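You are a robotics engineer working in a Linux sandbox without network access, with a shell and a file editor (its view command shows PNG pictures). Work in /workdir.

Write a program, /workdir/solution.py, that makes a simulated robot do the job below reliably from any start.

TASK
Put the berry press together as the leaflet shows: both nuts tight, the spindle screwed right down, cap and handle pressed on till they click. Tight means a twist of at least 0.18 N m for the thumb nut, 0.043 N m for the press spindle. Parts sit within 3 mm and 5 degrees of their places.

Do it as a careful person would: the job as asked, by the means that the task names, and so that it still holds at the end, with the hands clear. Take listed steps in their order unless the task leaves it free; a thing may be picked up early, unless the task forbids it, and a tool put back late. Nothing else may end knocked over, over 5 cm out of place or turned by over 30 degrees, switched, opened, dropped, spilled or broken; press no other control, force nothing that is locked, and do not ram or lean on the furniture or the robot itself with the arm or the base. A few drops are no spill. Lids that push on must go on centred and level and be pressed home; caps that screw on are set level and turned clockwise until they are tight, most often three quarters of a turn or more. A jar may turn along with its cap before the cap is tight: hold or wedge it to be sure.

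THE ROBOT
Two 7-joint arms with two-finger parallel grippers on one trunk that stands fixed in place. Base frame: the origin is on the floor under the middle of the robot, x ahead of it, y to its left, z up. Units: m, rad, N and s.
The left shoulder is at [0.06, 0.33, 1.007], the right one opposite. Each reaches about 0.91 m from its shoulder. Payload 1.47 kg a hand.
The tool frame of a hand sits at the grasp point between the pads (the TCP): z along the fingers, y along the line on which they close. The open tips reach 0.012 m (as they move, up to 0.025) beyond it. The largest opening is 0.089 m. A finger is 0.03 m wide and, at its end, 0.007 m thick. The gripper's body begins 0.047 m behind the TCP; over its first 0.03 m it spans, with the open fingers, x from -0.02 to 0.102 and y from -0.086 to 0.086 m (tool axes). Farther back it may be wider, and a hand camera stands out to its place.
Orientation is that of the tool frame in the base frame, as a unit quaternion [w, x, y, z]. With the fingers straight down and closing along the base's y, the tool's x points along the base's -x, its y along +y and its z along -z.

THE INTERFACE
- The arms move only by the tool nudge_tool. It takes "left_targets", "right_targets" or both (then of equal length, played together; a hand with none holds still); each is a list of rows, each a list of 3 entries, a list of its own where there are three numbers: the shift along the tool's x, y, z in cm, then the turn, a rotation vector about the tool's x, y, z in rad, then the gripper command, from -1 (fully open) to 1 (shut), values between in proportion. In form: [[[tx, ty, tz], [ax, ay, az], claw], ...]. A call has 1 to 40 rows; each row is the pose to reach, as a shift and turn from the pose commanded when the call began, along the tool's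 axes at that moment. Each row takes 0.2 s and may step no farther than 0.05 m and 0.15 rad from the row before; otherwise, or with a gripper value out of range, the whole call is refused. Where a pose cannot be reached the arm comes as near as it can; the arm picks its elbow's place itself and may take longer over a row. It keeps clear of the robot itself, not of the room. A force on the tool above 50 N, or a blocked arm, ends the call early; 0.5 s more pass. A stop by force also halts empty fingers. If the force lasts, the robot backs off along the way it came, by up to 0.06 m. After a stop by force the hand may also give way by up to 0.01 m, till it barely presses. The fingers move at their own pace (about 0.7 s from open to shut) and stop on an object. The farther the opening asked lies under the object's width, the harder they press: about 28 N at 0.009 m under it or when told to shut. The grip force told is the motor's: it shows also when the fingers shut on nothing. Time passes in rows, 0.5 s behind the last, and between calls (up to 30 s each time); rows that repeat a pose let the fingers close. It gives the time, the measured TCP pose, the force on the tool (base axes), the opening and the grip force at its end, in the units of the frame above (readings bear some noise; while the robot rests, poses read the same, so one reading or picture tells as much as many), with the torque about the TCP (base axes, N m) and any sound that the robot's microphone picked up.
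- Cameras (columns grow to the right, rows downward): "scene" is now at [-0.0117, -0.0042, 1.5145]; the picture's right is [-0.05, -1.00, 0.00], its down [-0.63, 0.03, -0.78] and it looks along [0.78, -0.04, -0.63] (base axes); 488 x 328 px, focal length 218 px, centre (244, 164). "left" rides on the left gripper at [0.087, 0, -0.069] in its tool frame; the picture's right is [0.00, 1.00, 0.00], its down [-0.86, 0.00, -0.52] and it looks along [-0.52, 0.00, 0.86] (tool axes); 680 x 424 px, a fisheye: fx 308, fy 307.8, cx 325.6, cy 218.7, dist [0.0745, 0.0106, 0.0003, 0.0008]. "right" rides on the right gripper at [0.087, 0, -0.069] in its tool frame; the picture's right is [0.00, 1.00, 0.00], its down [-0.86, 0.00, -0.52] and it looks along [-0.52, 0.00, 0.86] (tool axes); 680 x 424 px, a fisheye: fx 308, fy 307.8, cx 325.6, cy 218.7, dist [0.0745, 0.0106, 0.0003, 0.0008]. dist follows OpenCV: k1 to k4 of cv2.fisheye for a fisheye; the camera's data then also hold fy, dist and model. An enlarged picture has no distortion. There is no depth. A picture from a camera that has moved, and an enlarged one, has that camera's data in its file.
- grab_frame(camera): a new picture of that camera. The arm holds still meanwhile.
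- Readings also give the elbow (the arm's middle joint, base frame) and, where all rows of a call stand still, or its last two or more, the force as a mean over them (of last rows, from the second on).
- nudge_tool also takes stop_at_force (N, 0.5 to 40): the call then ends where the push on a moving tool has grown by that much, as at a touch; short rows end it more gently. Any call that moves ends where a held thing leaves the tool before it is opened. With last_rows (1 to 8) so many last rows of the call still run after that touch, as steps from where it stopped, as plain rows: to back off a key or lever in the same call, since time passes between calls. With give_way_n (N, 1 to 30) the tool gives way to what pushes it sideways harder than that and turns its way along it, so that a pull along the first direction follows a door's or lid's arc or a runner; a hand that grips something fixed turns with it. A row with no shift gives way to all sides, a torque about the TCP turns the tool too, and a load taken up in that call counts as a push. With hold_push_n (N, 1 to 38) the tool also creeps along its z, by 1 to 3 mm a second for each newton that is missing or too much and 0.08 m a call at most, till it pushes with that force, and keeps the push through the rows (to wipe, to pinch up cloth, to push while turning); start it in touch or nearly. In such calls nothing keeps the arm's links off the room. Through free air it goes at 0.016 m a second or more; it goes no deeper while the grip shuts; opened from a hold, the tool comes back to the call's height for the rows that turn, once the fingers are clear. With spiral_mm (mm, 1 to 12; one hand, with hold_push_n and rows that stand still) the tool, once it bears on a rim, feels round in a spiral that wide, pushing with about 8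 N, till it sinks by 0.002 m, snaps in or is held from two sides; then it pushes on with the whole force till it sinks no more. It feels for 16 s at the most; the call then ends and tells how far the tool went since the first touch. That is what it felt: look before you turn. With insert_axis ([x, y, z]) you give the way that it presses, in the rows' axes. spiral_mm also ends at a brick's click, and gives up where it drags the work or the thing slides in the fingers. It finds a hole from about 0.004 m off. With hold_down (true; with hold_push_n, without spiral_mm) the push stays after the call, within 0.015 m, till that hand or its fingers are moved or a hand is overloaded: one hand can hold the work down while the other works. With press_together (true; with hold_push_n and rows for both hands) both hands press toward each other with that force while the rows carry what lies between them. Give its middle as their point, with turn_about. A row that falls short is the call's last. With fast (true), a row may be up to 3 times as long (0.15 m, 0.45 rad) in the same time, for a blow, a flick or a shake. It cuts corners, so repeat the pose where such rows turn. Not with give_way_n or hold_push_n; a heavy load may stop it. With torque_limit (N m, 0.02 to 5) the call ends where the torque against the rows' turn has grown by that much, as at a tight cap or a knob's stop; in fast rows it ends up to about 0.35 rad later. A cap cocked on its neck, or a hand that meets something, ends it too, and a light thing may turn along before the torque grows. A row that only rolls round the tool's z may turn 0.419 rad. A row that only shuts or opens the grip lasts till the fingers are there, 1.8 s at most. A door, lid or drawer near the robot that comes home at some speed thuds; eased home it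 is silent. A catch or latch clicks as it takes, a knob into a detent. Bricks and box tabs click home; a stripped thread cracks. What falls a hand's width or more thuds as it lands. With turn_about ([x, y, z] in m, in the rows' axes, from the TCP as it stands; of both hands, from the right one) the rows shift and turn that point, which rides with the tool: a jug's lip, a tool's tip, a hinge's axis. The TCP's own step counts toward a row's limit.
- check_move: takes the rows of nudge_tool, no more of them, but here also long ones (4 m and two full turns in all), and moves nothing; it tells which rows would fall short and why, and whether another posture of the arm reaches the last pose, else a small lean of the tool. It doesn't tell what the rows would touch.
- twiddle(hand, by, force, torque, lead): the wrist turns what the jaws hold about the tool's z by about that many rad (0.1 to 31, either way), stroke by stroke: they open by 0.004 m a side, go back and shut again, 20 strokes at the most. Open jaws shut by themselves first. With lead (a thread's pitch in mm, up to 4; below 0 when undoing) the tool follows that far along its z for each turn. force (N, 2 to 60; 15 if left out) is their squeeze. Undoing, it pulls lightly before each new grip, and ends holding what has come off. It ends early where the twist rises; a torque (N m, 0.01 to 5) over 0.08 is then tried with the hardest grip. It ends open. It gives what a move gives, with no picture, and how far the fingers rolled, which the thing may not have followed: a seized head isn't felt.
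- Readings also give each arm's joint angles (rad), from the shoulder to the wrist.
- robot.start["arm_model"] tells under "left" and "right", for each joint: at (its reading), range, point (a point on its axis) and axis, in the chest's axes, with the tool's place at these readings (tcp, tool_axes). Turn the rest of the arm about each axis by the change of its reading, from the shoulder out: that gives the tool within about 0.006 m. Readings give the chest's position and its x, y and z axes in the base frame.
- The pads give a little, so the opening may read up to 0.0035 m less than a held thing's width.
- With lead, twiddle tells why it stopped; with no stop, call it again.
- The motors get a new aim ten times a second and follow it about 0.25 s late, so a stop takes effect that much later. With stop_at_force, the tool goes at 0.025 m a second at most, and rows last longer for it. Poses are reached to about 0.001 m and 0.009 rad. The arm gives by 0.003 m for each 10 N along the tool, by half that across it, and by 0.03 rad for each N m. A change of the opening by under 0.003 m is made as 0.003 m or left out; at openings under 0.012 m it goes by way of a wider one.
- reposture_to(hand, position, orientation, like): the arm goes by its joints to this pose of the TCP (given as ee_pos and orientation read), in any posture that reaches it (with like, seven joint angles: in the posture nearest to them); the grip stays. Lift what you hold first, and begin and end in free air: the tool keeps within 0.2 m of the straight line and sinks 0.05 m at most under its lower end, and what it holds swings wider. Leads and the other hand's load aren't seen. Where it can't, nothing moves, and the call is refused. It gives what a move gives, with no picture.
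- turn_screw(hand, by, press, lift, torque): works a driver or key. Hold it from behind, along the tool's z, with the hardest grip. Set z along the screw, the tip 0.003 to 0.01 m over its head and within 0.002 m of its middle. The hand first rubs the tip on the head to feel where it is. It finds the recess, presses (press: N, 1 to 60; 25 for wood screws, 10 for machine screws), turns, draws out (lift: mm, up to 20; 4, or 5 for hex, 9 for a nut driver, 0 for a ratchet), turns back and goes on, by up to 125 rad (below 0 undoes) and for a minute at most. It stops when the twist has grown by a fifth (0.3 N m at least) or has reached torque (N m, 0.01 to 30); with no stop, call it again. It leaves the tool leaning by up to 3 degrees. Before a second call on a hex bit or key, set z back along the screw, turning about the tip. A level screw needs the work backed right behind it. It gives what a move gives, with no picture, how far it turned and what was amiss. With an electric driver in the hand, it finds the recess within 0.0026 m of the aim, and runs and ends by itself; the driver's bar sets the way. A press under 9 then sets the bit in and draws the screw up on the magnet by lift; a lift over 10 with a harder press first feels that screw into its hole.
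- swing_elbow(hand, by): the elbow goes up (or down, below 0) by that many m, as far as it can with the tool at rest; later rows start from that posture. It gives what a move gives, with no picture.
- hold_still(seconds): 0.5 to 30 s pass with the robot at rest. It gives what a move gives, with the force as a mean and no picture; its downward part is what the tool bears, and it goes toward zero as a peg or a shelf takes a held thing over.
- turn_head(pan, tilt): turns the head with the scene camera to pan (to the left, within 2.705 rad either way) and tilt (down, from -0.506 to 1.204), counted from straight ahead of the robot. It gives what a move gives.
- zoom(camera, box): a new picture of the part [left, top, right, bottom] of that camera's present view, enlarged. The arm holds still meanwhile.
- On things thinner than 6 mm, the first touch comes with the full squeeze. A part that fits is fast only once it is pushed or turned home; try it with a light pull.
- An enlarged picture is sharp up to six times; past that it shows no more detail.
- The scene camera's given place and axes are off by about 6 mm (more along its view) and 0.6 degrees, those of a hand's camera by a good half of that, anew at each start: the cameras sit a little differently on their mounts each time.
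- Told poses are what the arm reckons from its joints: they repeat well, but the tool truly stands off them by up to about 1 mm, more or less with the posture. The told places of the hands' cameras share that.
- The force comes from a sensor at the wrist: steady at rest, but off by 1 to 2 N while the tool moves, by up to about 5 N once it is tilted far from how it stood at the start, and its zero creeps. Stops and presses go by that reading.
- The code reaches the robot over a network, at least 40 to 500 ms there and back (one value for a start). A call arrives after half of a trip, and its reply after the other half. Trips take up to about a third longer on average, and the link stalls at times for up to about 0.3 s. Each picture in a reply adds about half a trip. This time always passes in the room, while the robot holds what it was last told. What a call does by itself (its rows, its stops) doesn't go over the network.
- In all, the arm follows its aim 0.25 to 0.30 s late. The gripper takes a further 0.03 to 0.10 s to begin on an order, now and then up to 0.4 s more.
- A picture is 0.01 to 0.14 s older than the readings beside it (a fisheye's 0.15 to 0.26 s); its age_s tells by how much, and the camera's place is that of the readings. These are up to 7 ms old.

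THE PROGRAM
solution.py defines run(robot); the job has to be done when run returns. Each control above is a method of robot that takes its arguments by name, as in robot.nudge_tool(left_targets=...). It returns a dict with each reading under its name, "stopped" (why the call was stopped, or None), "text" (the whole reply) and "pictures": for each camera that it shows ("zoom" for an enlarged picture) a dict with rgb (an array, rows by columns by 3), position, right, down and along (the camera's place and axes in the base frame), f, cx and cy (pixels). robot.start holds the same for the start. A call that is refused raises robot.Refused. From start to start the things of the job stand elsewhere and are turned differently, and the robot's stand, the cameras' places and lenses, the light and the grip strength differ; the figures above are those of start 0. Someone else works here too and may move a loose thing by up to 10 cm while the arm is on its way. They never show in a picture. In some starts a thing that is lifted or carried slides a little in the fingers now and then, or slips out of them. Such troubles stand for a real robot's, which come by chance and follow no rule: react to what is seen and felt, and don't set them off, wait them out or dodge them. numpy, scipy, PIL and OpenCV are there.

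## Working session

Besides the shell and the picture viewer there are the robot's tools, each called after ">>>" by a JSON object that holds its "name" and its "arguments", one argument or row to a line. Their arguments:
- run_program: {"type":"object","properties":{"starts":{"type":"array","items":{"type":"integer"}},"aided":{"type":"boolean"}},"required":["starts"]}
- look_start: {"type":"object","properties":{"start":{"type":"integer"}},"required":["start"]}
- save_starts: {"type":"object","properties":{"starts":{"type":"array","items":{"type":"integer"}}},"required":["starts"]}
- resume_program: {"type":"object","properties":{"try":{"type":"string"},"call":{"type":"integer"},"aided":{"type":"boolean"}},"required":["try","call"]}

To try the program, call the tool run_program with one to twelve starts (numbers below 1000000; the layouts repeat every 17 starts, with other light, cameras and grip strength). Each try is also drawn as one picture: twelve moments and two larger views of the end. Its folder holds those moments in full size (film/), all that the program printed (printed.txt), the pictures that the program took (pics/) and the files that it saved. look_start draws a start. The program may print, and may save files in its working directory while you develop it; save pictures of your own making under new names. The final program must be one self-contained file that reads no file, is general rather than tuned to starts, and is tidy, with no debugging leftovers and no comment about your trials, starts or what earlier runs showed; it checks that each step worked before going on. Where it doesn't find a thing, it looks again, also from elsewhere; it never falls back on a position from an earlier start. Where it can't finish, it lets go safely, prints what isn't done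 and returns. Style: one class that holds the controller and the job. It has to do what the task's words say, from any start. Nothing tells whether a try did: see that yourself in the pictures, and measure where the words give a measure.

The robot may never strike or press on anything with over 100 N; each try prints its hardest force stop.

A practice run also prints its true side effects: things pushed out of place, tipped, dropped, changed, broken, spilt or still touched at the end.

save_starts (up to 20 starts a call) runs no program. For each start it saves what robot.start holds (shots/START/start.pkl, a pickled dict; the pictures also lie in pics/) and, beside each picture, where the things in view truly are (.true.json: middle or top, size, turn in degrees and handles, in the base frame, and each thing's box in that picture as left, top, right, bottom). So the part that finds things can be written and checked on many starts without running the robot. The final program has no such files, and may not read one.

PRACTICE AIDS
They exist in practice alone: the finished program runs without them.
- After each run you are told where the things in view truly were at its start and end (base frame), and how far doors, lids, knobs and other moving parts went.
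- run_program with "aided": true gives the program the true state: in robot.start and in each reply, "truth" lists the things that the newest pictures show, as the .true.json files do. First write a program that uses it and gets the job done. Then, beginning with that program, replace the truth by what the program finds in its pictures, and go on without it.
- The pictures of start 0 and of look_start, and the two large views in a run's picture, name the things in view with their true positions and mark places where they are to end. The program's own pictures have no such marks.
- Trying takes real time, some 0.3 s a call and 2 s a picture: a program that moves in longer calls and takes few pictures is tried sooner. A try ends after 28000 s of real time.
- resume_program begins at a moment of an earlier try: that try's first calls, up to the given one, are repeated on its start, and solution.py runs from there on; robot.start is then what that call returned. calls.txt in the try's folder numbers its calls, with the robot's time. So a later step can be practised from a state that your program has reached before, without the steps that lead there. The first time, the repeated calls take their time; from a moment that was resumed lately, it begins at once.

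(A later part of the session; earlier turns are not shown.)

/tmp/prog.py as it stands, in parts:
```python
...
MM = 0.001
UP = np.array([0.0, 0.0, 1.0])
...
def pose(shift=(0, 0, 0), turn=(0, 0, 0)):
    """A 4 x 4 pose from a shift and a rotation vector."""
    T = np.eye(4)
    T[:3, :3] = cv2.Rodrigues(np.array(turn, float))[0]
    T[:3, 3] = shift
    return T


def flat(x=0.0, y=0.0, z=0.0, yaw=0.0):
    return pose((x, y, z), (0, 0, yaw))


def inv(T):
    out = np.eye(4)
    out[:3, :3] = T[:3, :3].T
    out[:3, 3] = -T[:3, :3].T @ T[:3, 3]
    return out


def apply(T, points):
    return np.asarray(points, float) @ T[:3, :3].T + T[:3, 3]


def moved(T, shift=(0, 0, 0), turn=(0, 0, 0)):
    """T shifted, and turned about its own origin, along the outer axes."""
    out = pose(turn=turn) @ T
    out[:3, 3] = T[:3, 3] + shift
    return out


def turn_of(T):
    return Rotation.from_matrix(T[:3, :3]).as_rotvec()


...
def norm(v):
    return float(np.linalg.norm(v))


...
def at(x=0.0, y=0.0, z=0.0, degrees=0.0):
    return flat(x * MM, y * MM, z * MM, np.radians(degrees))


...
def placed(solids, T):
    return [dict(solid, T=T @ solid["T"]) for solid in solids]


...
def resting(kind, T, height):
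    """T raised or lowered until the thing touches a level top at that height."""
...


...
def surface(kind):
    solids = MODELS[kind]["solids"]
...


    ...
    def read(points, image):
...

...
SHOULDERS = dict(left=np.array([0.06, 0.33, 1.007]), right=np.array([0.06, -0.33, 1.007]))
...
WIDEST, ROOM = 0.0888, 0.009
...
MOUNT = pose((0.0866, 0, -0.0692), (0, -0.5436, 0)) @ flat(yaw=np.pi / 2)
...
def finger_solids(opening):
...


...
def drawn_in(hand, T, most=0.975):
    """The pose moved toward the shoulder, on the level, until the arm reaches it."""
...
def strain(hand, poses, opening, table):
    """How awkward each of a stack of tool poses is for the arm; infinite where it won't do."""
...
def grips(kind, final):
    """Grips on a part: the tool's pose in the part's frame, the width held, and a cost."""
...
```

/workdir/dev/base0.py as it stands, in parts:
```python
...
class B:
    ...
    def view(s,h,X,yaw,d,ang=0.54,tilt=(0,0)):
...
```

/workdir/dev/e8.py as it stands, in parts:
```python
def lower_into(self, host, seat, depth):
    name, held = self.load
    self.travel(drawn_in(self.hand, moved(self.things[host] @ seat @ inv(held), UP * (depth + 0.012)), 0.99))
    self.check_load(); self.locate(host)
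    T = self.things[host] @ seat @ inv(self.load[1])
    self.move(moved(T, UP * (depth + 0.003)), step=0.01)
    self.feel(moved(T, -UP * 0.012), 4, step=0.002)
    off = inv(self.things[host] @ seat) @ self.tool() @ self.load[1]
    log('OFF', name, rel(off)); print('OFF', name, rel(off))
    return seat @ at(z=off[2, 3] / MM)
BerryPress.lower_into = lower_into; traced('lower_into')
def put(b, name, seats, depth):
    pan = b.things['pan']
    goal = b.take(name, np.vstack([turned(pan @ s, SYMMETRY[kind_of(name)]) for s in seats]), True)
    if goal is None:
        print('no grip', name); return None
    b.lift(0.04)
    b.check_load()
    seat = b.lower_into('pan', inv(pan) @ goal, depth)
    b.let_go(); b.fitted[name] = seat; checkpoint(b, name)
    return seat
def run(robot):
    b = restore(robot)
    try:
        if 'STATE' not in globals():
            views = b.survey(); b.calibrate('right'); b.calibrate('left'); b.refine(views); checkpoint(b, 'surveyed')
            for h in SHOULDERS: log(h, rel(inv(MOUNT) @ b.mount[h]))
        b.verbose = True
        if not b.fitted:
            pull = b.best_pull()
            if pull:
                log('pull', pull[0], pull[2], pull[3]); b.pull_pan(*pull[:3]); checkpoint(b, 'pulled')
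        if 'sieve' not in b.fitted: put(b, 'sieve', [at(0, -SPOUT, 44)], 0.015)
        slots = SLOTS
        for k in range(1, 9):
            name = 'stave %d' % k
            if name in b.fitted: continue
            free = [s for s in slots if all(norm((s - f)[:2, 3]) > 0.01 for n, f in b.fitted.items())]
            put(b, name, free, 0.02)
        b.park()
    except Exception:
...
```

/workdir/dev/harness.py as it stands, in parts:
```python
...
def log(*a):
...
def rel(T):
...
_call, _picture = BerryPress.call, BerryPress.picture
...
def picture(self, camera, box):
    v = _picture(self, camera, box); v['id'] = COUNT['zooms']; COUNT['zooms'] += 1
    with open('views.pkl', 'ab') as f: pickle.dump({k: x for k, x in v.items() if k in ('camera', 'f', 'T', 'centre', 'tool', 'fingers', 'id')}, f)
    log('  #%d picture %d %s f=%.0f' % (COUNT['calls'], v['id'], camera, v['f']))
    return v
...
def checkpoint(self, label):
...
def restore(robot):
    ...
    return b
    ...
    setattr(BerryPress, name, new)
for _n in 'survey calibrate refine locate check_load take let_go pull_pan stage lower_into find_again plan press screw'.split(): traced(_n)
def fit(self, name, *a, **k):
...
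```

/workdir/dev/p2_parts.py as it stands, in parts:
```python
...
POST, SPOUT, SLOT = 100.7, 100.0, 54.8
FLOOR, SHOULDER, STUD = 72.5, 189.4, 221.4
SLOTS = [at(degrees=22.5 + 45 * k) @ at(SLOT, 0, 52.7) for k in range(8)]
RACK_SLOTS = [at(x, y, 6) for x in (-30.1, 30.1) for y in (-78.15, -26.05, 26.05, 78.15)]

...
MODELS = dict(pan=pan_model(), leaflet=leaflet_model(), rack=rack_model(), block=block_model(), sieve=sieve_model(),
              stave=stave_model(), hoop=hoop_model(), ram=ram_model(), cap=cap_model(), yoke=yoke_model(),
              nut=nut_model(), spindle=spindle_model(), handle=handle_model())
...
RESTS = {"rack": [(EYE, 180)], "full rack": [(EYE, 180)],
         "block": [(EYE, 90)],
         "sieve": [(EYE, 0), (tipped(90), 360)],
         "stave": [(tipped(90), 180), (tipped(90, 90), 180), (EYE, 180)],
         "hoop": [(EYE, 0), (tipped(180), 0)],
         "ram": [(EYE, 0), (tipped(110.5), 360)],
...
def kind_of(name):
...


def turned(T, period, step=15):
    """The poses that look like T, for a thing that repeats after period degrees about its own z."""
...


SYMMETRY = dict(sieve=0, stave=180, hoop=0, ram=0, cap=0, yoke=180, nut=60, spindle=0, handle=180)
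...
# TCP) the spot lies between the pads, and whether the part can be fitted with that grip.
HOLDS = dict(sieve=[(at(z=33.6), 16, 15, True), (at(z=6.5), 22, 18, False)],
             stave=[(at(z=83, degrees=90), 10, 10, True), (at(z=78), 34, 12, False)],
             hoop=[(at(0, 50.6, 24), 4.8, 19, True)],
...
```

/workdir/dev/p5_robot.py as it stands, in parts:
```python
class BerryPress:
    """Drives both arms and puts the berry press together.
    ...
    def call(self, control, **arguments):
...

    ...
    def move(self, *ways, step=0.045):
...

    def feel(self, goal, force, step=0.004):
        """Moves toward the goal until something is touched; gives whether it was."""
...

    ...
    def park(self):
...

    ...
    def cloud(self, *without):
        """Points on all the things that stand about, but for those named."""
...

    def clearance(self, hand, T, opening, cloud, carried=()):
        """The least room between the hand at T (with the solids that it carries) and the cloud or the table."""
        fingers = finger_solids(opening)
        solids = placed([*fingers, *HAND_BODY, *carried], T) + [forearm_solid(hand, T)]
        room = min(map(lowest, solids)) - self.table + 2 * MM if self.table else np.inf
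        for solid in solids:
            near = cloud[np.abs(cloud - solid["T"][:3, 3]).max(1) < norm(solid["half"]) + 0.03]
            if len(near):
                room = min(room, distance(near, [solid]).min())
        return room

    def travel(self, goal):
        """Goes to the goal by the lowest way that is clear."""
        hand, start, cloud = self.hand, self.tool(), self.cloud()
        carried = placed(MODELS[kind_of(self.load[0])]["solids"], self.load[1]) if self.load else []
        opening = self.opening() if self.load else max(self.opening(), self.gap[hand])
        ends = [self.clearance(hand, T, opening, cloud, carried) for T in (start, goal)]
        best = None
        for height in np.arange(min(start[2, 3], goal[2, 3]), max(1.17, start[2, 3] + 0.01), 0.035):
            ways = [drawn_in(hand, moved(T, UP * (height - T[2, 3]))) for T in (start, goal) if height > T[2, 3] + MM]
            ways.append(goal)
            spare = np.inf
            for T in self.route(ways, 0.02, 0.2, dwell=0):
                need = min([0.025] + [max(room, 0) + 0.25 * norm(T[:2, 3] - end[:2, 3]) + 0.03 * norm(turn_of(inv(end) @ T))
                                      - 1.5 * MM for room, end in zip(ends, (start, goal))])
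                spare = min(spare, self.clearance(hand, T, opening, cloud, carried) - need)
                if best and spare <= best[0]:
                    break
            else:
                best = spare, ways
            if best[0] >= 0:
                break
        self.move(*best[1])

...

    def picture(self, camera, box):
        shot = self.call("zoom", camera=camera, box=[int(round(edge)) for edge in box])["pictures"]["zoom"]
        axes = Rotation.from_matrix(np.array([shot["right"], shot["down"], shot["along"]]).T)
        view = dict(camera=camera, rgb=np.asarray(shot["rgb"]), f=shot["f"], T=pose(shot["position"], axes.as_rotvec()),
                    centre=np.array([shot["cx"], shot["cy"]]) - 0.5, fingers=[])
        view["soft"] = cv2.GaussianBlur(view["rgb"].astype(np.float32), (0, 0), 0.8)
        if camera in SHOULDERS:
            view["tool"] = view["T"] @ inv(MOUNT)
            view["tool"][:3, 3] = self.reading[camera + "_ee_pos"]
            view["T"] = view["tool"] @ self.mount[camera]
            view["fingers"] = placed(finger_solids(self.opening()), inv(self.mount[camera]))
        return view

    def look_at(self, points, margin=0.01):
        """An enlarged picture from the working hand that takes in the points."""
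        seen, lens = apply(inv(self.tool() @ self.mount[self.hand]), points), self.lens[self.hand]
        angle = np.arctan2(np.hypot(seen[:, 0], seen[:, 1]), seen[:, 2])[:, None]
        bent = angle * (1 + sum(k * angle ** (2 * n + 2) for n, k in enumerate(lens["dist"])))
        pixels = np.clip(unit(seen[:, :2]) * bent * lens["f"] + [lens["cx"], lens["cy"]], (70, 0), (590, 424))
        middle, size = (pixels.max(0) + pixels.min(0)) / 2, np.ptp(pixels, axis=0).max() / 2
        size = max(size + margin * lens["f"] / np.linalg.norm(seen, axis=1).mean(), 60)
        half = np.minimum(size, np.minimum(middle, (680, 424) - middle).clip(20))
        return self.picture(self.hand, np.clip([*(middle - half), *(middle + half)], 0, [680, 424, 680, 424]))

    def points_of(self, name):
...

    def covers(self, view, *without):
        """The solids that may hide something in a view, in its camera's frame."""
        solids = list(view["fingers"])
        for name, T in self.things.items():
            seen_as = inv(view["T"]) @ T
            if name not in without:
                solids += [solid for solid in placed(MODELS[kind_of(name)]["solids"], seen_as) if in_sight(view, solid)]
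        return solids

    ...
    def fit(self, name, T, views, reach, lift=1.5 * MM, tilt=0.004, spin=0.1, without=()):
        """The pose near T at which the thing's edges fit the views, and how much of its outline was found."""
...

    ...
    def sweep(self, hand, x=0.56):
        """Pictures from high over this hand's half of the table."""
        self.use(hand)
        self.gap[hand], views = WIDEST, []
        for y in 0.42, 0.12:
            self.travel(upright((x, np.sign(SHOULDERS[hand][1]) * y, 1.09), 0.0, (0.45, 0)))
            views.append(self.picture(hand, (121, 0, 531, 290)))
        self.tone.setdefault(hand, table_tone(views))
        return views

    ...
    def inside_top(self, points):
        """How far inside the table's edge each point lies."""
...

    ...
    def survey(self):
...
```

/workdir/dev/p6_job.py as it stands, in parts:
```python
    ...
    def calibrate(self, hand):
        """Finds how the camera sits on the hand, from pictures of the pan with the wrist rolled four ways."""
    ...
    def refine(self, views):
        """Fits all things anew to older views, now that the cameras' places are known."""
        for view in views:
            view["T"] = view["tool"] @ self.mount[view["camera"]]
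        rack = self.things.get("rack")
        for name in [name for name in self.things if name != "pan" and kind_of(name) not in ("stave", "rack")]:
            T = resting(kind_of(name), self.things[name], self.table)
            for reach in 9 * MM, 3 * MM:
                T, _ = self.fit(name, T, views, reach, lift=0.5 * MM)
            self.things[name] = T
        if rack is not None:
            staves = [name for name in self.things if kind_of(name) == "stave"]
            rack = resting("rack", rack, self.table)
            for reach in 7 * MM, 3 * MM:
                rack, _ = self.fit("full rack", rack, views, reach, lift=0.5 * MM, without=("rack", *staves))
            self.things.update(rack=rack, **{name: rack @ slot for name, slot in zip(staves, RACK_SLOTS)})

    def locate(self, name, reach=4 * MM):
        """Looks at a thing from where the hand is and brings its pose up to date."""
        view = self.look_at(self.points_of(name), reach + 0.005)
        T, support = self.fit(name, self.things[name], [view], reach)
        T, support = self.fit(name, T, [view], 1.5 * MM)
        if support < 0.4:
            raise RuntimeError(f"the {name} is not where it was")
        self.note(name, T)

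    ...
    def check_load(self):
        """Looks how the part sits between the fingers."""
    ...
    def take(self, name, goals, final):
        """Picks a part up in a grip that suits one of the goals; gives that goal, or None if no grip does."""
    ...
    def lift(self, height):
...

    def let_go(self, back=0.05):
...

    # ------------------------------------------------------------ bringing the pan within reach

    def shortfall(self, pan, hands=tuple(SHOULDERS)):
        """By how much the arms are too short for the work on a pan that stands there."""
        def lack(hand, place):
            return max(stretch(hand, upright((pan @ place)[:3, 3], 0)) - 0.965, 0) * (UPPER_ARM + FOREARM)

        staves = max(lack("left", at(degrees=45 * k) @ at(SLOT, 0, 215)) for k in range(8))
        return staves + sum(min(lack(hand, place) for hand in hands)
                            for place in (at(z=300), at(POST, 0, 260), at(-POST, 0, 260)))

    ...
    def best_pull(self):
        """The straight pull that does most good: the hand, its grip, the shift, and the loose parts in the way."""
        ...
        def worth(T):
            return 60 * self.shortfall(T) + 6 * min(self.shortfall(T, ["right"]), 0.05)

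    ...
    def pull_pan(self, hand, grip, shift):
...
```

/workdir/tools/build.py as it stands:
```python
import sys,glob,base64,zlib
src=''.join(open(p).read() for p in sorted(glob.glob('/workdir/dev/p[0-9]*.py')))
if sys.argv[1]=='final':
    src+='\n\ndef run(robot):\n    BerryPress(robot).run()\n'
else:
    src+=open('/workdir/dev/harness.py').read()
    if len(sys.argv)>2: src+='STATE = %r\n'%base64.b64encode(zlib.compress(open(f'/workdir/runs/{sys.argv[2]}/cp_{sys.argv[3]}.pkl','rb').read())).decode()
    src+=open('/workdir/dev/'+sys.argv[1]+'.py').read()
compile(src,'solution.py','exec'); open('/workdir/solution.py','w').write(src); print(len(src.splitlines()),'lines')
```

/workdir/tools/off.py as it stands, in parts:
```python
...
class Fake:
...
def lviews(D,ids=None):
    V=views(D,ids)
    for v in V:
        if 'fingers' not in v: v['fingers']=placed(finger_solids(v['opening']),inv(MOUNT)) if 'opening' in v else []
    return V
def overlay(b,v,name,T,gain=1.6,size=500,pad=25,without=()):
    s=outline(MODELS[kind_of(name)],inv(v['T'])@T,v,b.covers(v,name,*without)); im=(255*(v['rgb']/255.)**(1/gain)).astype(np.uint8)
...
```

```bash
cd /workdir; cut -c1-200 runs/014_start0/log.txt | head -120
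```

```text
pull left [-0.0548  0.0244  0.    ] set()
> pull_pan left
  #35 t=120 nudge_tool left n=30  pos [620.2, 104.6, 890.1] F [0.4, -0.1, 0.5] M [0.02, 0.05, -0.01] op 7.3 q -0.1 0.6 0.6 1.6 -0.4 1.1 -1.3
> locate pan
  #36 picture 12 left f=332
    fit pan [677.8 81.1 739.7 yaw -88.7 tilt 0.1] 0.94
    fit pan [677.9 81.2 739.7 yaw -88.7 tilt 0.1] 0.94
< locate cpu 0.1  pan [677.9 81.2 739.7 yaw -88.7 tilt 0.1] d [0.04 -0.16 -0.30 | 0.13 -0.03 0.02]
  #37 t=122 nudge_tool left n=4  pos [619.7, 104.0, 846.1] F [0.2, 0.3, 0.5] M [-0.06, 0.02, 0.0] op 7.3 q -0.1 0.7 0.6 1.6 -0.4 1.0 -1.3
  #38 t=124 nudge_tool left n=7 {'stop_at_force': 5} pos [620.2, 102.6, 829.1] F [0.4, 0.5, 0.7] M [-0.05, 0.05, 0.01] op 7.3 q -0.1 0.7 0.6 1.6 -0.4 1.0 -1.3 STOP row 7 (left hand): asked
  #39 t=126 nudge_tool left n=2  pos [619.5, 102.7, 829.0] F [0.5, 0.3, 0.3] M [-0.05, -0.03, -0.07] op 4.0 q -0.1 0.7 0.6 1.6 -0.4 1.0 -1.3
  #40 t=128 nudge_tool left n=4  pos [615.0, 105.0, 829.4] F [13.0, -5.9, 0.2] M [-0.19, -0.19, -0.06] op 4.0 q -0.1 0.7 0.6 1.7 -0.4 0.9 -1.3
  #41 t=131 nudge_tool left n=12  pos [566.7, 126.2, 831.5] F [14.3, -6.7, -3.9] M [-0.25, -0.25, -0.09] op 4.0 q -0.2 0.5 0.6 1.9 -0.4 0.9 -1.3
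  #42 t=133 nudge_tool left n=3  pos [567.0, 126.1, 831.5] F [3.2, -1.1, 1.8] M [-0.2, -0.06, -0.08] op 4.0 q -0.2 0.5 0.6 1.9 -0.4 0.9 -1.3
  #43 t=134 nudge_tool left n=2  pos [565.2, 127.3, 829.4] F [1.8, -0.3, -0.1] M [-0.1, 0.07, -0.01] op 7.9 q -0.2 0.5 0.6 1.9 -0.4 0.9 -1.3
  #44 t=136 nudge_tool left n=5  pos [565.5, 126.2, 900.0] F [0.2, 0.5, 0.2] M [-0.09, 0.04, 0.0] op 7.9 q -0.2 0.4 0.7 1.8 -0.3 1.0 -1.4
> locate pan 0.008
  #45 picture 13 left f=324
    fit pan [624.6 103.8 739.9 yaw -88.6 tilt 0.1] 0.94
    fit pan [624.6 103.8 740.0 yaw -88.6 tilt 0.1] 0.94
< locate cpu 0.1  pan [624.6 103.8 740.0 yaw -88.6 tilt 0.1] d [-0.77 -0.74 0.25 | -0.03 0.04 0.10]
< pull_pan cpu 1.1  pan [624.6 103.8 740.0 yaw -88.6 tilt 0.1] d [-53.23 22.51 -0.05 | 0.10 0.01 0.12]
CHECKPOINT 45 pulled t=136 cpu 2
> take sieve True
> plan sieve True
< plan cpu 1.3  
< take cpu 1.3  
> take stave 1 True
> plan stave 1 True
  #46 check every row is in reach
< plan cpu 0.4  
  #47 t=145 nudge_tool left n=16  pos [682.1, 282.5, 897.6] F [0.5, 0.7, 0.4] M [-0.12, 0.08, -0.01] op 18.8 q -0.3 0.6 0.5 1.4 -0.3 1.2 -1.2
> locate stave 1
  #48 picture 14 left f=1374
    fit stave 1 [682.2 282.6 744.1 yaw 6.4 tilt 0.2] 0.93
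    fit stave 1 [682.2 282.8 743.6 yaw 6.4 tilt 0.3] 0.95
< locate cpu 0.0  stave 1 [682.2 282.8 743.6 yaw 6.4 tilt 0.3] d [0.56 0.05 -1.76 | -0.19 -0.04 0.12]
  #49 t=148 nudge_tool left n=3  pos [682.9, 283.4, 867.2] F [0.2, 0.3, 0.6] M [-0.05, 0.03, -0.01] op 18.8 q -0.3 0.7 0.5 1.5 -0.3 1.1 -1.2
  #50 t=150 nudge_tool left n=7 {'stop_at_force': 5} pos [681.7, 282.7, 836.7] F [0.0, 0.4, 0.2] M [-0.06, -0.01, 0.0] op 18.8 q -0.3 0.7 0.5 1.5 -0.3 1.0 -1.2
  #51 t=152 nudge_tool left n=2  pos [681.8, 282.7, 837.0] F [0.1, 0.6, 0.3] M [-0.09, -0.01, 0.0] op 9.9 q -0.3 0.7 0.5 1.5 -0.3 1.0 -1.2
< take cpu 2.2  held [-0.12 -0.00 93.43 | -127.28 127.28 0.00]
  #52 t=153 nudge_tool left n=4  pos [681.9, 282.6, 876.7] F [0.4, 0.4, -0.4] M [-0.08, 0.06, 0.0] op 9.9 q -0.3 0.7 0.5 1.4 -0.3 1.1 -1.2
> check_load
  #53 picture 15 left f=837
    load [0.23 0.89 1.22 | -0.17 -0.14 0.03] 0.82
< check_load cpu 0.0 0.8179990725536544 
> lower_into pan 0.02
  #54 t=158 nudge_tool left n=12  pos [674.7, 125.9, 917.8] F [0.5, 0.5, 0.0] M [-0.1, 0.08, 0.0] op 9.9 q 0.0 0.7 0.4 1.2 -0.3 1.3 -0.7
> check_load
  #55 picture 16 left f=837
    load [0.01 0.91 1.27 | -0.06 -0.04 -0.01] 0.79
< check_load cpu 0.0 0.7879774659905258 
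> locate pan
  #56 picture 17 left f=313
    fit pan [625.0 103.9 739.6 yaw -88.6 tilt 0.0] 0.93
    fit pan [625.0 103.9 739.6 yaw -88.6 tilt 0.0] 0.93
< locate cpu 0.1  pan [625.0 103.9 739.6 yaw -88.6 tilt 0.0] d [0.45 0.06 -0.36 | -0.07 -0.05 -0.05]
  #57 t=161 nudge_tool left n=2  pos [674.6, 125.5, 907.9] F [0.3, 0.7, 0.0] M [-0.11, 0.04, 0.0] op 9.9 q 0.0 0.7 0.4 1.2 -0.3 1.2 -0.7
  #58 t=166 nudge_tool left n=18 {'stop_at_force': 4} pos [675.6, 126.3, 882.8] F [0.3, 0.4, 0.7] M [-0.11, 0.05, 0.0] op 9.9 q 0.0 0.7 0.4 1.3 -0.3 1.2 -0.7 STOP row 16 (left hand): asked
OFF stave 1 [0.75 -0.16 -2.98 | -0.20 -0.08 0.21]
< lower_into cpu 1.2  pan [625.0 103.9 739.6 yaw -88.6 tilt 0.0] d [0.45 0.06 -0.36 | -0.07 -0.05 -0.05]
> let_go
  #59 t=167 nudge_tool left n=2  pos [675.6, 126.3, 882.8] F [0.4, 0.6, 0.6] M [-0.09, 0.06, -0.01] op 20.8 q 0.0 0.7 0.4 1.3 -0.3 1.2 -0.7
  #60 t=169 nudge_tool left n=4  pos [675.1, 125.8, 933.2] F [0.3, 0.5, 0.4] M [-0.1, 0.03, -0.01] op 20.8 q 0.0 0.7 0.4 1.2 -0.3 1.3 -0.7
< let_go cpu 0.0  stave 1 [675.9 126.2 789.4 yaw 24.1 tilt 0.2] d 
CHECKPOINT 60 stave 1 t=169 cpu 7
> take stave 2 True
> plan stave 2 True
  #61 check every row is in reach
< plan cpu 0.4  
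  #62 t=175 nudge_tool left n=13  pos [676.4, 335.3, 897.8] F [0.2, 0.2, 0.5] M [-0.04, 0.04, 0.0] op 18.2 q -0.3 0.6 0.4 1.5 -0.3 1.1 -1.3
> locate stave 2
  #63 picture 18 left f=1377
    fit stave 2 [676.6 333.4 745.7 yaw -173.7 tilt 0.1] 0.95
    fit stave 2 [676.6 333.4 745.8 yaw -173.7 tilt 0.1] 0.95
< locate cpu 0.0  stave 2 [676.6 333.4 745.8 yaw -173.7 tilt 0.1] d [0.68 -1.11 0.48 | 0.08 -0.04 -0.02]
  #64 t=177 nudge_tool left n=3  pos [677.1, 333.5, 869.9] F [0.5, 0.7, 0.3] M [-0.12, 0.08, 0.0] op 18.2 q -0.3 0.6 0.4 1.5 -0.3 1.1 -1.3
  #65 t=180 nudge_tool left n=7 {'stop_at_force': 5} pos [676.9, 333.7, 838.2] F [0.7, 1.1, 0.1] M [-0.16, 0.11, 0.02] op 18.2 q -0.3 0.7 0.4 1.5 -0.3 1.0 -1.3
  #66 t=181 nudge_tool left n=2  pos [676.8, 333.2, 838.4] F [0.5, 0.8, 0.5] M [-0.11, 0.07, 0.01] op 9.9 q -0.3 0.7 0.4 1.5 -0.3 1.0 -1.3
< take cpu 1.7  held [-0.30 -0.00 92.64 | -127.28 -127.28 -0.00]
  #67 t=183 nudge_tool left n=4  pos [676.3, 332.8, 878.5] F [0.5, 0.6, 0.4] M [-0.09, 0.07, 0.0] op 9.9 q -0.3 0.6 0.4 1.5 -0.3 1.1 -1.3
> check_load
  #68 picture 19 left f=831
    load [-0.25 -2.05 -0.97 | 0.19 0.10 0.02] 0.86
< check_load cpu 0.0 0.8555998919727027 
> lower_into pan 0.02
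  #69 t=191 nudge_tool left n=18  pos [574.8, 123.2, 916.3] F [0.3, 0.5, 0.4] M [-0.08, 0.05, 0.0] op 9.9 q -0.2 0.4 0.6 1.8 -0.3 1.1 -1.4
> check_load
  #70 picture 20 left f=831
    load [0.08 -1.96 -0.70 | 0.06 0.02 -0.01] 0.92
< check_load cpu 0.0 0.9199177380824393 
> locate pan
  #71 picture 21 left f=336
    fit pan [624.4 103.9 739.7 yaw -88.6 tilt 0.1] 0.92
    fit pan [624.4 103.9 739.7 yaw -88.6 tilt 0.1] 0.92
< locate cpu 0.1  pan [624.4 103.9 739.7 yaw -88.6 tilt 0.1] d [-0.68 0.01 0.12 | -0.08 0.14 0.05]
  #72 t=194 nudge_tool left n=2  pos [573.2, 123.1, 908.2] F [0.3, 0.7, 0.3] M [-0.1, 0.05, 0.01] op 9.9 q -0.1 0.4 0.6 1.8 -0.3 1.0 -1.4
  #73 t=198 nudge_tool left n=18 {'stop_at_force': 4} pos [573.5, 123.3, 884.2] F [0.3, -0.6, 0.8] M [-0.19, 0.04, -0.02] op 9.9 q -0.1 0.4 0.6 1.8 -0.3 1.0 -1.4 STOP row 15 (left hand): asked
OFF stave 2 [-0.30 0.64 -0.92 | 0.32 0.07 0.39]
< lower_into cpu 2.9  pan [624.4 103.9 739.7 yaw -88.6 tilt 0.1] d [-0.68 0.01 0.12 | -0.08 0.14 0.05]
> let_go
  #74 t=199 nudge_tool left n=2  pos [573.6, 123.7, 884.1] F [0.1, 0.4, 0.2] M [-0.07, 0.03, -0.02] op 20.8 q -0.1 0.4 0.6 1.8 -0.3 1.0 -1.4
  #75 t=201 nudge_tool left n=4  pos [573.9, 123.5, 934.8] F [0.6, 0.3, 0.4] M [-0.06, 0.11, -0.01] op 20.8 q -0.2 0.4 0.6 1.7 -0.2 1.1 -1.4
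< let_go cpu 0.0  stave 2 [573.4 123.0 791.6 yaw 159.3 tilt 0.4] d 
CHECKPOINT 75 stave 2 t=201 cpu 11
> take stave 3 True
> plan stave 3 True
  #76 check every row is in reach
< plan cpu 0.5  
  #77 t=208 nudge_tool left n=17  pos [670.6, 386.3, 897.6] F [0.3, 0.3, 0.0] M [-0.05, 0.04, 0.0] op 18.2 q -0.4 0.6 0.4 1.5 -0.2 1.1 -1.4
> locate stave 3
  #78 picture 22 left f=1374
    fit stave 3 [671.1 385.0 745.5 yaw -173.6 tilt 0.1] 0.91
    fit stave 3 [671.1 385.0 745.6 yaw -173.7 tilt 0.1] 0.92
< locate cpu 0.0  stave 3 [671.1 385.0 745.6 yaw -173.7 tilt 0.1] d [0.87 -1.27 0.36 | 0.07 -0.00 0.06]
  #79 t=210 nudge_tool left n=3  pos [670.8, 386.0, 869.1] F [0.3, 0.7, 0.3] M [-0.11, 0.04, 0.0] op 18.2 q -0.4 0.6 0.4 1.5 -0.3 1.1 -1.4
  #80 t=213 nudge_tool left n=7 {'stop_at_force': 5} pos [672.0, 384.3, 838.9] F [0.3, 0.3, 0.2] M [-0.05, 0.04, 0.0] op 18.2 q -0.4 0.7 0.4 1.5 -0.3 1.0 -1.4
  #81 t=214 nudge_tool left n=2  pos [672.0, 384.3, 838.8] F [0.5, 0.4, 0.2] M [-0.06, 0.05, 0.0] op 9.9 q -0.4 0.7 0.4 1.5 -0.3 1.0 -1.4
< take cpu 2.2  held [-0.90 -0.00 93.21 | -127.28 -127.28 -0.00]
  #82 t=216 nudge_tool left n=4  pos [671.4, 384.6, 878.5] F [0.4, 0.4, 0.0] M [-0.09, 0.08, -0.01] op 9.9 q -0.4 0.6 0.4 1.5 -0.2 1.1 -1.4
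```

View /workdir/runs/014_start0/film.png

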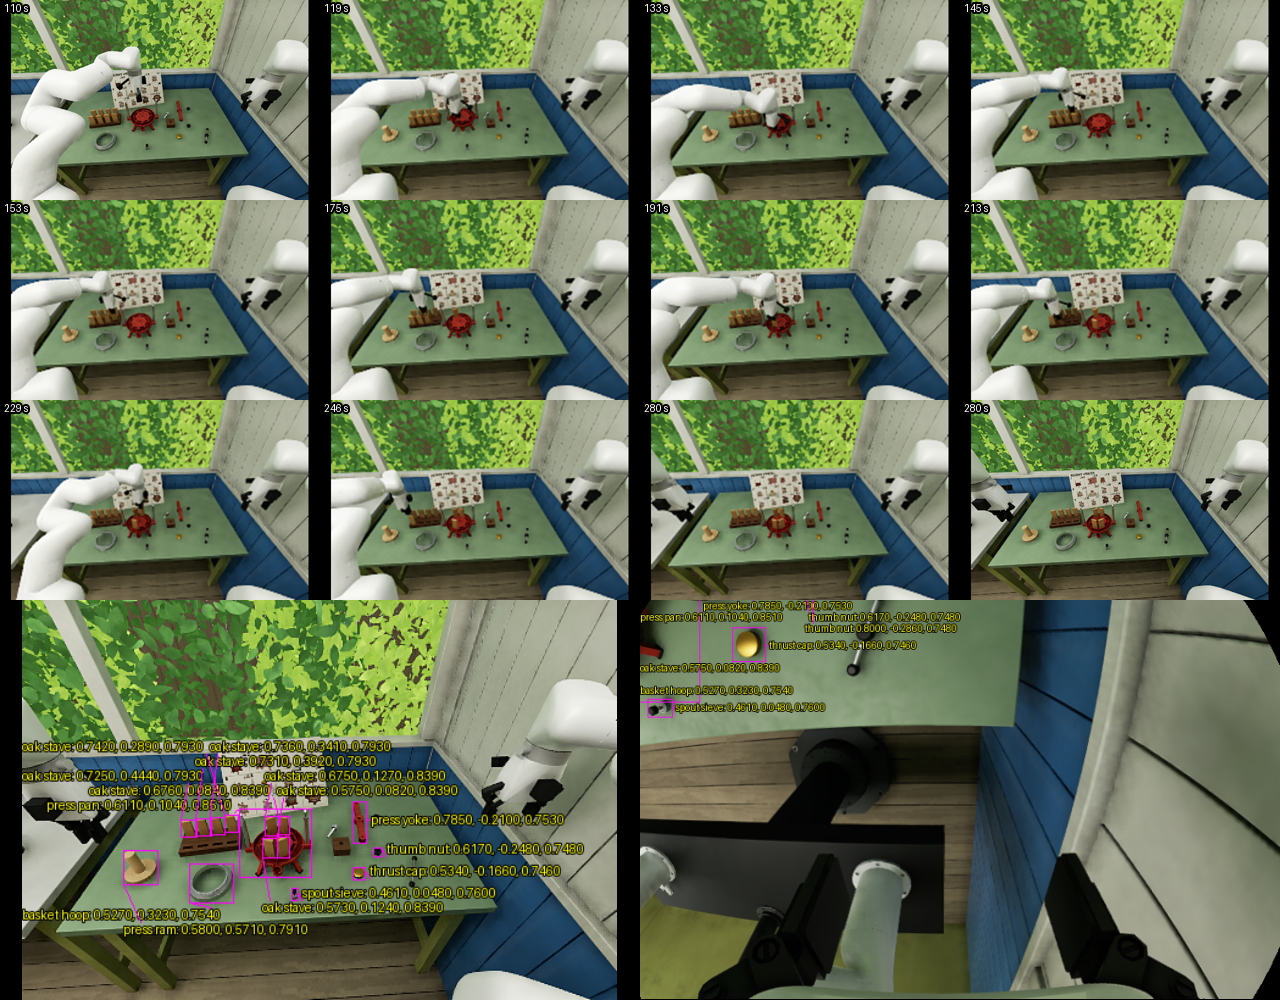

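```bash
cd /workdir; python3 - <<'EOF'
p='/workdir/dev/p2_parts.py'; s=open(p).read()
s=s.replace("at(SLOT, 0, 52.7)","at(SLOT, 0, 51.7)").replace("[at(x, y, 6) for x","[at(x, y, 5.6) for x")
s=s.replace("(at(z=33.6), 16, 15, True)","(at(z=33.6), 16, 19, True)").replace("(at(z=83, degrees=90), 10, 10, True)","(at(z=87, degrees=90), 10, 15, True)")
open(p,'w').write(s)

p='/workdir/dev/p5_robot.py'; s=open(p).read()
old=s[s.index("    def picture("):s.index("    def look_at(")]
new='''    def picture(self, box):
        """An enlarged picture from the working hand's camera."""
        hand = self.hand
        shot = self.call("zoom", camera=hand, box=[int(round(edge)) for edge in box])["pictures"]["zoom"]
        axes = Rotation.from_matrix(np.array([shot["right"], shot["down"], shot["along"]]).T)
        tool, rgb = pose(self.tool()[:3, 3], axes.as_rotvec()) @ inv(pose(turn=turn_of(MOUNT))), np.asarray(shot["rgb"])
        return dict(camera=hand, rgb=rgb, soft=cv2.GaussianBlur(rgb.astype(np.float32), (0, 0), 0.8), f=shot["f"],
                    centre=np.array([shot["cx"], shot["cy"]]) - 0.5, tool=tool, T=tool @ self.mount[hand],
                    fingers=placed(finger_solids(self.opening()), inv(self.mount[hand])),
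                    load=placed(self.carried(), inv(self.mount[hand])))

'''
s=s.replace(old,new).replace("self.picture(self.hand, np.clip","self.picture(np.clip").replace("self.picture(hand, (121","self.picture((121")
s=s.replace('solids = list(view["fingers"])','solids = view["fingers"] + view["load"]')
s=s.replace('''        carried = placed(MODELS[kind_of(self.load[0])]["solids"], self.load[1]) if self.load else []
        opening =''','''        carried, opening = self.carried(),''')
s=s.replace('''    def clearance(self''','''    def carried(self):
        """The solids of the part in the hand, in the tool's frame."""
        return placed(MODELS[kind_of(self.load[0])]["solids"], self.load[1]) if self.load else []

    def clearance(self''')
open(p,'w').write(s)

p='/workdir/dev/harness.py'; s=open(p).read()
s=s.replace("def picture(self, camera, box):\n    v = _picture(self, camera, box)","def picture(self, box):\n    v = _picture(self, box); camera = self.hand").replace("'fingers', 'id')","'fingers', 'load', 'id')")
s=s.replace("find_again plan press screw'","find_again press screw fetch'")
open(p,'w').write(s)
p='/workdir/tools/off.py'; s=open(p).read()
s=s.replace("    return V\ndef overlay","        v.setdefault('load',[])\n    return V\ndef overlay")
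s+='''def state(run,cp):
    st,_=pickle.load(open(f'/workdir/runs/{run}/cp_{cp}.pkl','rb')); b=BerryPress(Fake(0)); b.__dict__.update(st); return b
'''
open(p,'w').write(s)

p='/workdir/dev/p6_job.py'; s=open(p).read()
s=s.replace('''        T, support = self.fit(name, self.things[name], [view], reach)
        T, support = self.fit(name, T, [view], 1.5 * MM)
''','''        T, lift = self.things[name], 1.5 * MM if name in ("pan", "yoke", "hoop") else 0.3 * MM
        for reach in reach, 1.5 * MM:
            T, support = self.fit(name, T, [view], reach, lift)
''')
s=s.replace('''        self.things[name] = T
        self.things.update({part''','''        self.things[name] = T
        if name in self.fitted:
            self.fitted[name] = inv(self.things["pan"]) @ T
        self.things.update({part''')
s=s.replace('''            return 60 * self.shortfall(T) + 6 * min(self.shortfall(T, ["right"]), 0.05)''','''            return 60 * self.shortfall(T) + 3 * min(self.shortfall(T, ["right"]), 0.05)''')
s=s.replace('''        return staves + sum(min(lack(hand, place) for hand in hands)
                            for place in (at(z=300), at(POST, 0, 260), at(-POST, 0, 260)))''','''        nuts = sum(min(lack(hand, at(side * POST, 0, 260)) for hand in hands) for side in (1, -1))
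        return staves + nuts + lack("right", at(z=305))''')
s=s.replace('''    # ------------------------------------------------------------ bringing the pan within reach
''','''    def lower_into(self, host, seat, depth):
        """Lowers the part in the hand to its seat, a pose in the host's frame; gives how far above it the part stopped."""
        def tool_for(rise):
            return moved(self.things[host] @ seat @ inv(self.load[1]), UP * rise)

        self.travel(drawn_in(self.hand, tool_for(depth + 0.012), 0.99))
        self.check_load()
        self.locate(host)
        self.move(tool_for(depth + 0.003), step=0.01)
        self.feel(tool_for(-0.012), 4, step=0.002)
        log('OFF', self.load[0], rel(inv(self.things[host] @ seat) @ self.tool() @ self.load[1]))
        return (self.tool() - tool_for(0))[2, 3]

    def places_for(self, name, rest, period, avoid=()):
        """Poses in which the part can lie on the table that way with room around it, and that room."""
        kind = kind_of(name)
        rest = resting(kind, moved(rest, -rest[:3, 3]), self.table)
        taken = spatial.cKDTree(np.vstack([self.cloud(name), *avoid])[:, :2])
        found = []
        for yaw in np.radians(range(0, period or 1, 30)):
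            points = apply(flat(yaw=yaw) @ rest, surface(kind)[:60, :3])
            for spot in np.mgrid[0.3:0.8:0.025, -0.55:0.55:0.025, 0:1].reshape(3, -1).T:
                room = min(taken.query((points + spot)[:, :2])[0].min(), self.inside_top(points + spot).min())
                if room > 0.02:
                    found.append((flat(*spot, yaw) @ rest, room))
        return found

    def set_down(self, name, places, host=None, depth=0.0):
        """Carries a part to one of the places, in whatever grip; gives whether there was one."""
        period = SYMMETRY[kind_of(name)] or 30
        goals = [goal for T in places for goal in (turned(T, period) if T[2, 2] > 0.99 else [T])]
        goal = self.take(name, np.array(goals), False) if goals else None
        if goal is None:
            return False
        self.lift(0.03)
        if host:
            self.lower_into(host, inv(self.things[host]) @ goal, depth)
        else:
            self.travel(moved(goal @ inv(self.load[1]), UP * 0.012))
            self.feel(moved(goal @ inv(self.load[1]), -UP * 0.01), 3, step=0.002)
        self.let_go()
        return True

    def stage(self, name, goals):
        """Moves a part to where a hand can take it in a grip that suits the goals, or at least nearer to that."""
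        kind = kind_of(name)
        finishers = [(hand, grip, width) for hand in SHOULDERS for grip, width, _ in grips(kind, True)
                     if strain(hand, goals @ grip, width + ROOM, self.table).min() < np.inf]

        def handy(T):
            return min([strain(hand, turned(T, SYMMETRY[kind]) @ grip, width + ROOM, self.table).min()
                        for hand, grip, width in finishers] + [np.inf])

        if kind == "spindle":
            done = self.set_down(name, [self.things["block"] @ at(z=4)], "block", 0.03)
        elif kind == "stave":
            slots = [self.things["rack"] @ slot for slot in RACK_SLOTS]
            slots = [T for T in slots if handy(T) < np.inf and all(norm((T - U)[:3, 3]) > 0.02 for U in self.things.values())]
            done = self.set_down(name, sorted(slots, key=handy), "rack", 0.022)
        else:
            places = [(handy(T) - 10 * min(room, 0.06), T) for T, room in self.places_for(name, *RESTS[kind][0])]
            places = [T for cost, T in sorted(places, key=lambda place: place[0]) if cost < np.inf]
            done = self.set_down(name, places[:120])
        if not done:
            places = sorted(self.places_for(name, self.things[name], 360), key=lambda place: -place[1])
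            if not self.set_down(name, [T for T, _ in places[:200]]):
                raise RuntimeError(f"no grip was found on the {name}")

    def fetch(self, name, host, seats):
        """Takes a part in a grip in which it can be fitted; gives the seat that suits that grip."""
        for _ in range(4):
            goals = np.vstack([turned(self.things[host] @ seat, SYMMETRY[kind_of(name)]) for seat in seats])
            goal = self.take(name, goals, True)
            if goal is not None:
                seat = inv(self.things[host]) @ goal
                self.lift(0.04)
                return seat
            self.stage(name, goals)
        raise RuntimeError(f"no grip on the {name} suits its place")

    # ------------------------------------------------------------ bringing the pan within reach
''')
s+='''
    def bring_pan_near(self):
        for _ in range(3):
            pull = self.best_pull()
            if not pull:
                return
            hand, grip, shift, blocking = pull
            way = [self.points_of("pan") + share * shift for share in (0.5, 1, 1.3)]
            for name in blocking:
                places = self.places_for(name, self.things[name], SYMMETRY[kind_of(name)], way)
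                places.sort(key=lambda place: norm((place[0] - self.things[name])[:3, 3]) - 8 * min(place[1], 0.06))
                if not self.set_down(name, [T for T, _ in places[:20]]):
                    raise RuntimeError(f"the {name} could not be moved out of the pan's way")
            self.pull_pan(hand, grip, shift)
'''
open(p,'w').write(s)
EOF
cat > dev/e9.py <<'EOF'
def put(b, name, host, seats, depth, go=True):
    seat = b.fetch(name, host, seats)
    b.check_load()
    rise = b.lower_into(host, seat, depth); print(name, 'rise %.1f' % (rise * 1000))
    if go:
        b.let_go(); b.fitted[name] = inv(b.things['pan']) @ b.things[host] @ seat @ at(z=rise / MM); checkpoint(b, name)
def run(robot):
    b = restore(robot)
    try:
        if 'STATE' not in globals():
            views = b.survey(); b.calibrate('right'); b.calibrate('left'); b.refine(views); checkpoint(b, 'surveyed')
            for h in SHOULDERS: log(h, rel(inv(MOUNT) @ b.mount[h]))
        b.verbose = True
        if not b.fitted:
            b.bring_pan_near(); checkpoint(b, 'pulled')
        if 'sieve' not in b.fitted: put(b, 'sieve', 'pan', [at(0, -SPOUT, 44)], 0.015)
        for k in range(1, 9):
            name = 'stave %d' % k
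            if name not in b.fitted:
                put(b, name, 'pan', [s for s in SLOTS if all(norm((s - f)[:2, 3]) > 0.01 for n, f in b.fitted.items())], 0.021)
        if 'hoop' not in b.fitted: put(b, 'hoop', 'pan', [at(z=146.7 - 14)], 0.015)
        if 'ram' not in b.fitted: put(b, 'ram', 'pan', [at(z=FLOOR)], 0.09)
        b.park()
    except Exception:
        traceback.print_exc(); log(traceback.format_exc())
EOF
python3 tools/build.py e9 012_start0 34
```

```text
1410 lines
```

>>> {"name": "resume_program", "arguments": {
  "try": "012_start0",
  "call": 34
}}

```text
start 0: the program ran to its end; ended at 567 s after 216 calls; force stops 0; side effects: none; picture: runs/015_start0/film.png
truly, at the start (base frame, m): press pan middle [0.664, 0.081, 0.851], turned -89.0 degrees; spout sieve middle [0.461, 0.048, 0.76], turned -172.0 degrees; oak stave middle [0.665, 0.437, 0.793], turned -84.0 degrees; oak stave middle [0.671, 0.386, 0.793], turned -84.0 degrees; oak stave middle [0.677, 0.334, 0.793], turned -84.0 degrees; oak stave middle [0.682, 0.282, 0.793], turned -84.0 degrees; oak stave middle [0.725, 0.444, 0.793], turned -84.0 degrees; oak stave middle [0.731, 0.392, 0.793], turned -84.0 degrees; oak stave middle [0.736, 0.341, 0.793], turned -84.0 degrees; oak stave middle [0.742, 0.289, 0.793], turned -84.0 degrees; basket hoop middle [0.527, 0.323, 0.754], turned 83.0 degrees; press ram middle [0.58, 0.571, 0.791], turned 131.0 degrees; press yoke middle [0.785, -0.21, 0.753], turned 178.0 degrees; thrust cap middle [0.534, -0.166, 0.746], turned -107.0 degrees; thumb nut middle [0.617, -0.248, 0.748], turned -50.0 degrees; thumb nut middle [0.8, -0.286, 0.748], turned 149.0 degrees
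truly, at the end (base frame, m): press pan middle [0.526, 0.032, 0.851], turned -90.0 degrees; spout sieve middle [0.44, 0.032, 0.804], turned -144.0 degrees; oak stave middle [0.518, 0.082, 0.839], turned -157.0 degrees; oak stave middle [0.59, 0.053, 0.839], turned -67.0 degrees; oak stave middle [0.519, -0.019, 0.839], turned -22.0 degrees; oak stave middle [0.56, 0.083, 0.839], turned -22.0 degrees; oak stave middle [0.676, 0.333, 0.793], turned 96.0 degrees; oak stave middle [0.591, 0.011, 0.839], turned 68.0 degrees; oak stave middle [0.489, 0.052, 0.839], turned -112.0 degrees; oak stave middle [0.562, -0.019, 0.839], turned 23.0 degrees; basket hoop middle [0.527, 0.323, 0.754], turned 83.0 degrees; press ram middle [0.58, 0.571, 0.791], turned 131.0 degrees; press yoke middle [0.785, -0.21, 0.753], turned 178.0 degrees; thrust cap middle [0.534, -0.166, 0.746], turned -107.0 degrees; thumb nut middle [0.617, -0.248, 0.748], turned -50.0 degrees; thumb nut middle [0.8, -0.286, 0.748], turned 149.0 degrees
sieve rise 0.4
stave 1 rise 0.3
stave 2 rise -0.3
stave 3 rise -1.0
stave 4 rise -0.0
stave 5 rise -0.4
stave 6 rise -0.6
stave 7 rise -0.0
Traceback (most recent call last):
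  File "solution.py", line 1405, in run
    put(b, name, 'pan', [s for s in SLOTS if all(norm((s - f)[:2, 3]) > 0.01 for n, f in b.fitted.items())], 0.021)
    ~~~^^^^^^^^^^^^^^^^^^^^^^^^^^^^^^^^^^^^^^^^^^^^^^^^^^^^^^^^^^^^^^^^^^^^^^^^^^^^^^^^^^^^^^^^^^^^^^^^^^^^^^^^^^^^
  File "solution.py", line 1387, in put
    seat = b.fetch(name, host, seats)
  File "solution.py", line 1370, in new
    r = old(self, *a, **k)
  File "solution.py", line 1230, in fetch
    raise RuntimeError(f"no grip on the {name} suits its place")
RuntimeError: no grip on the stave 8 suits its place
```

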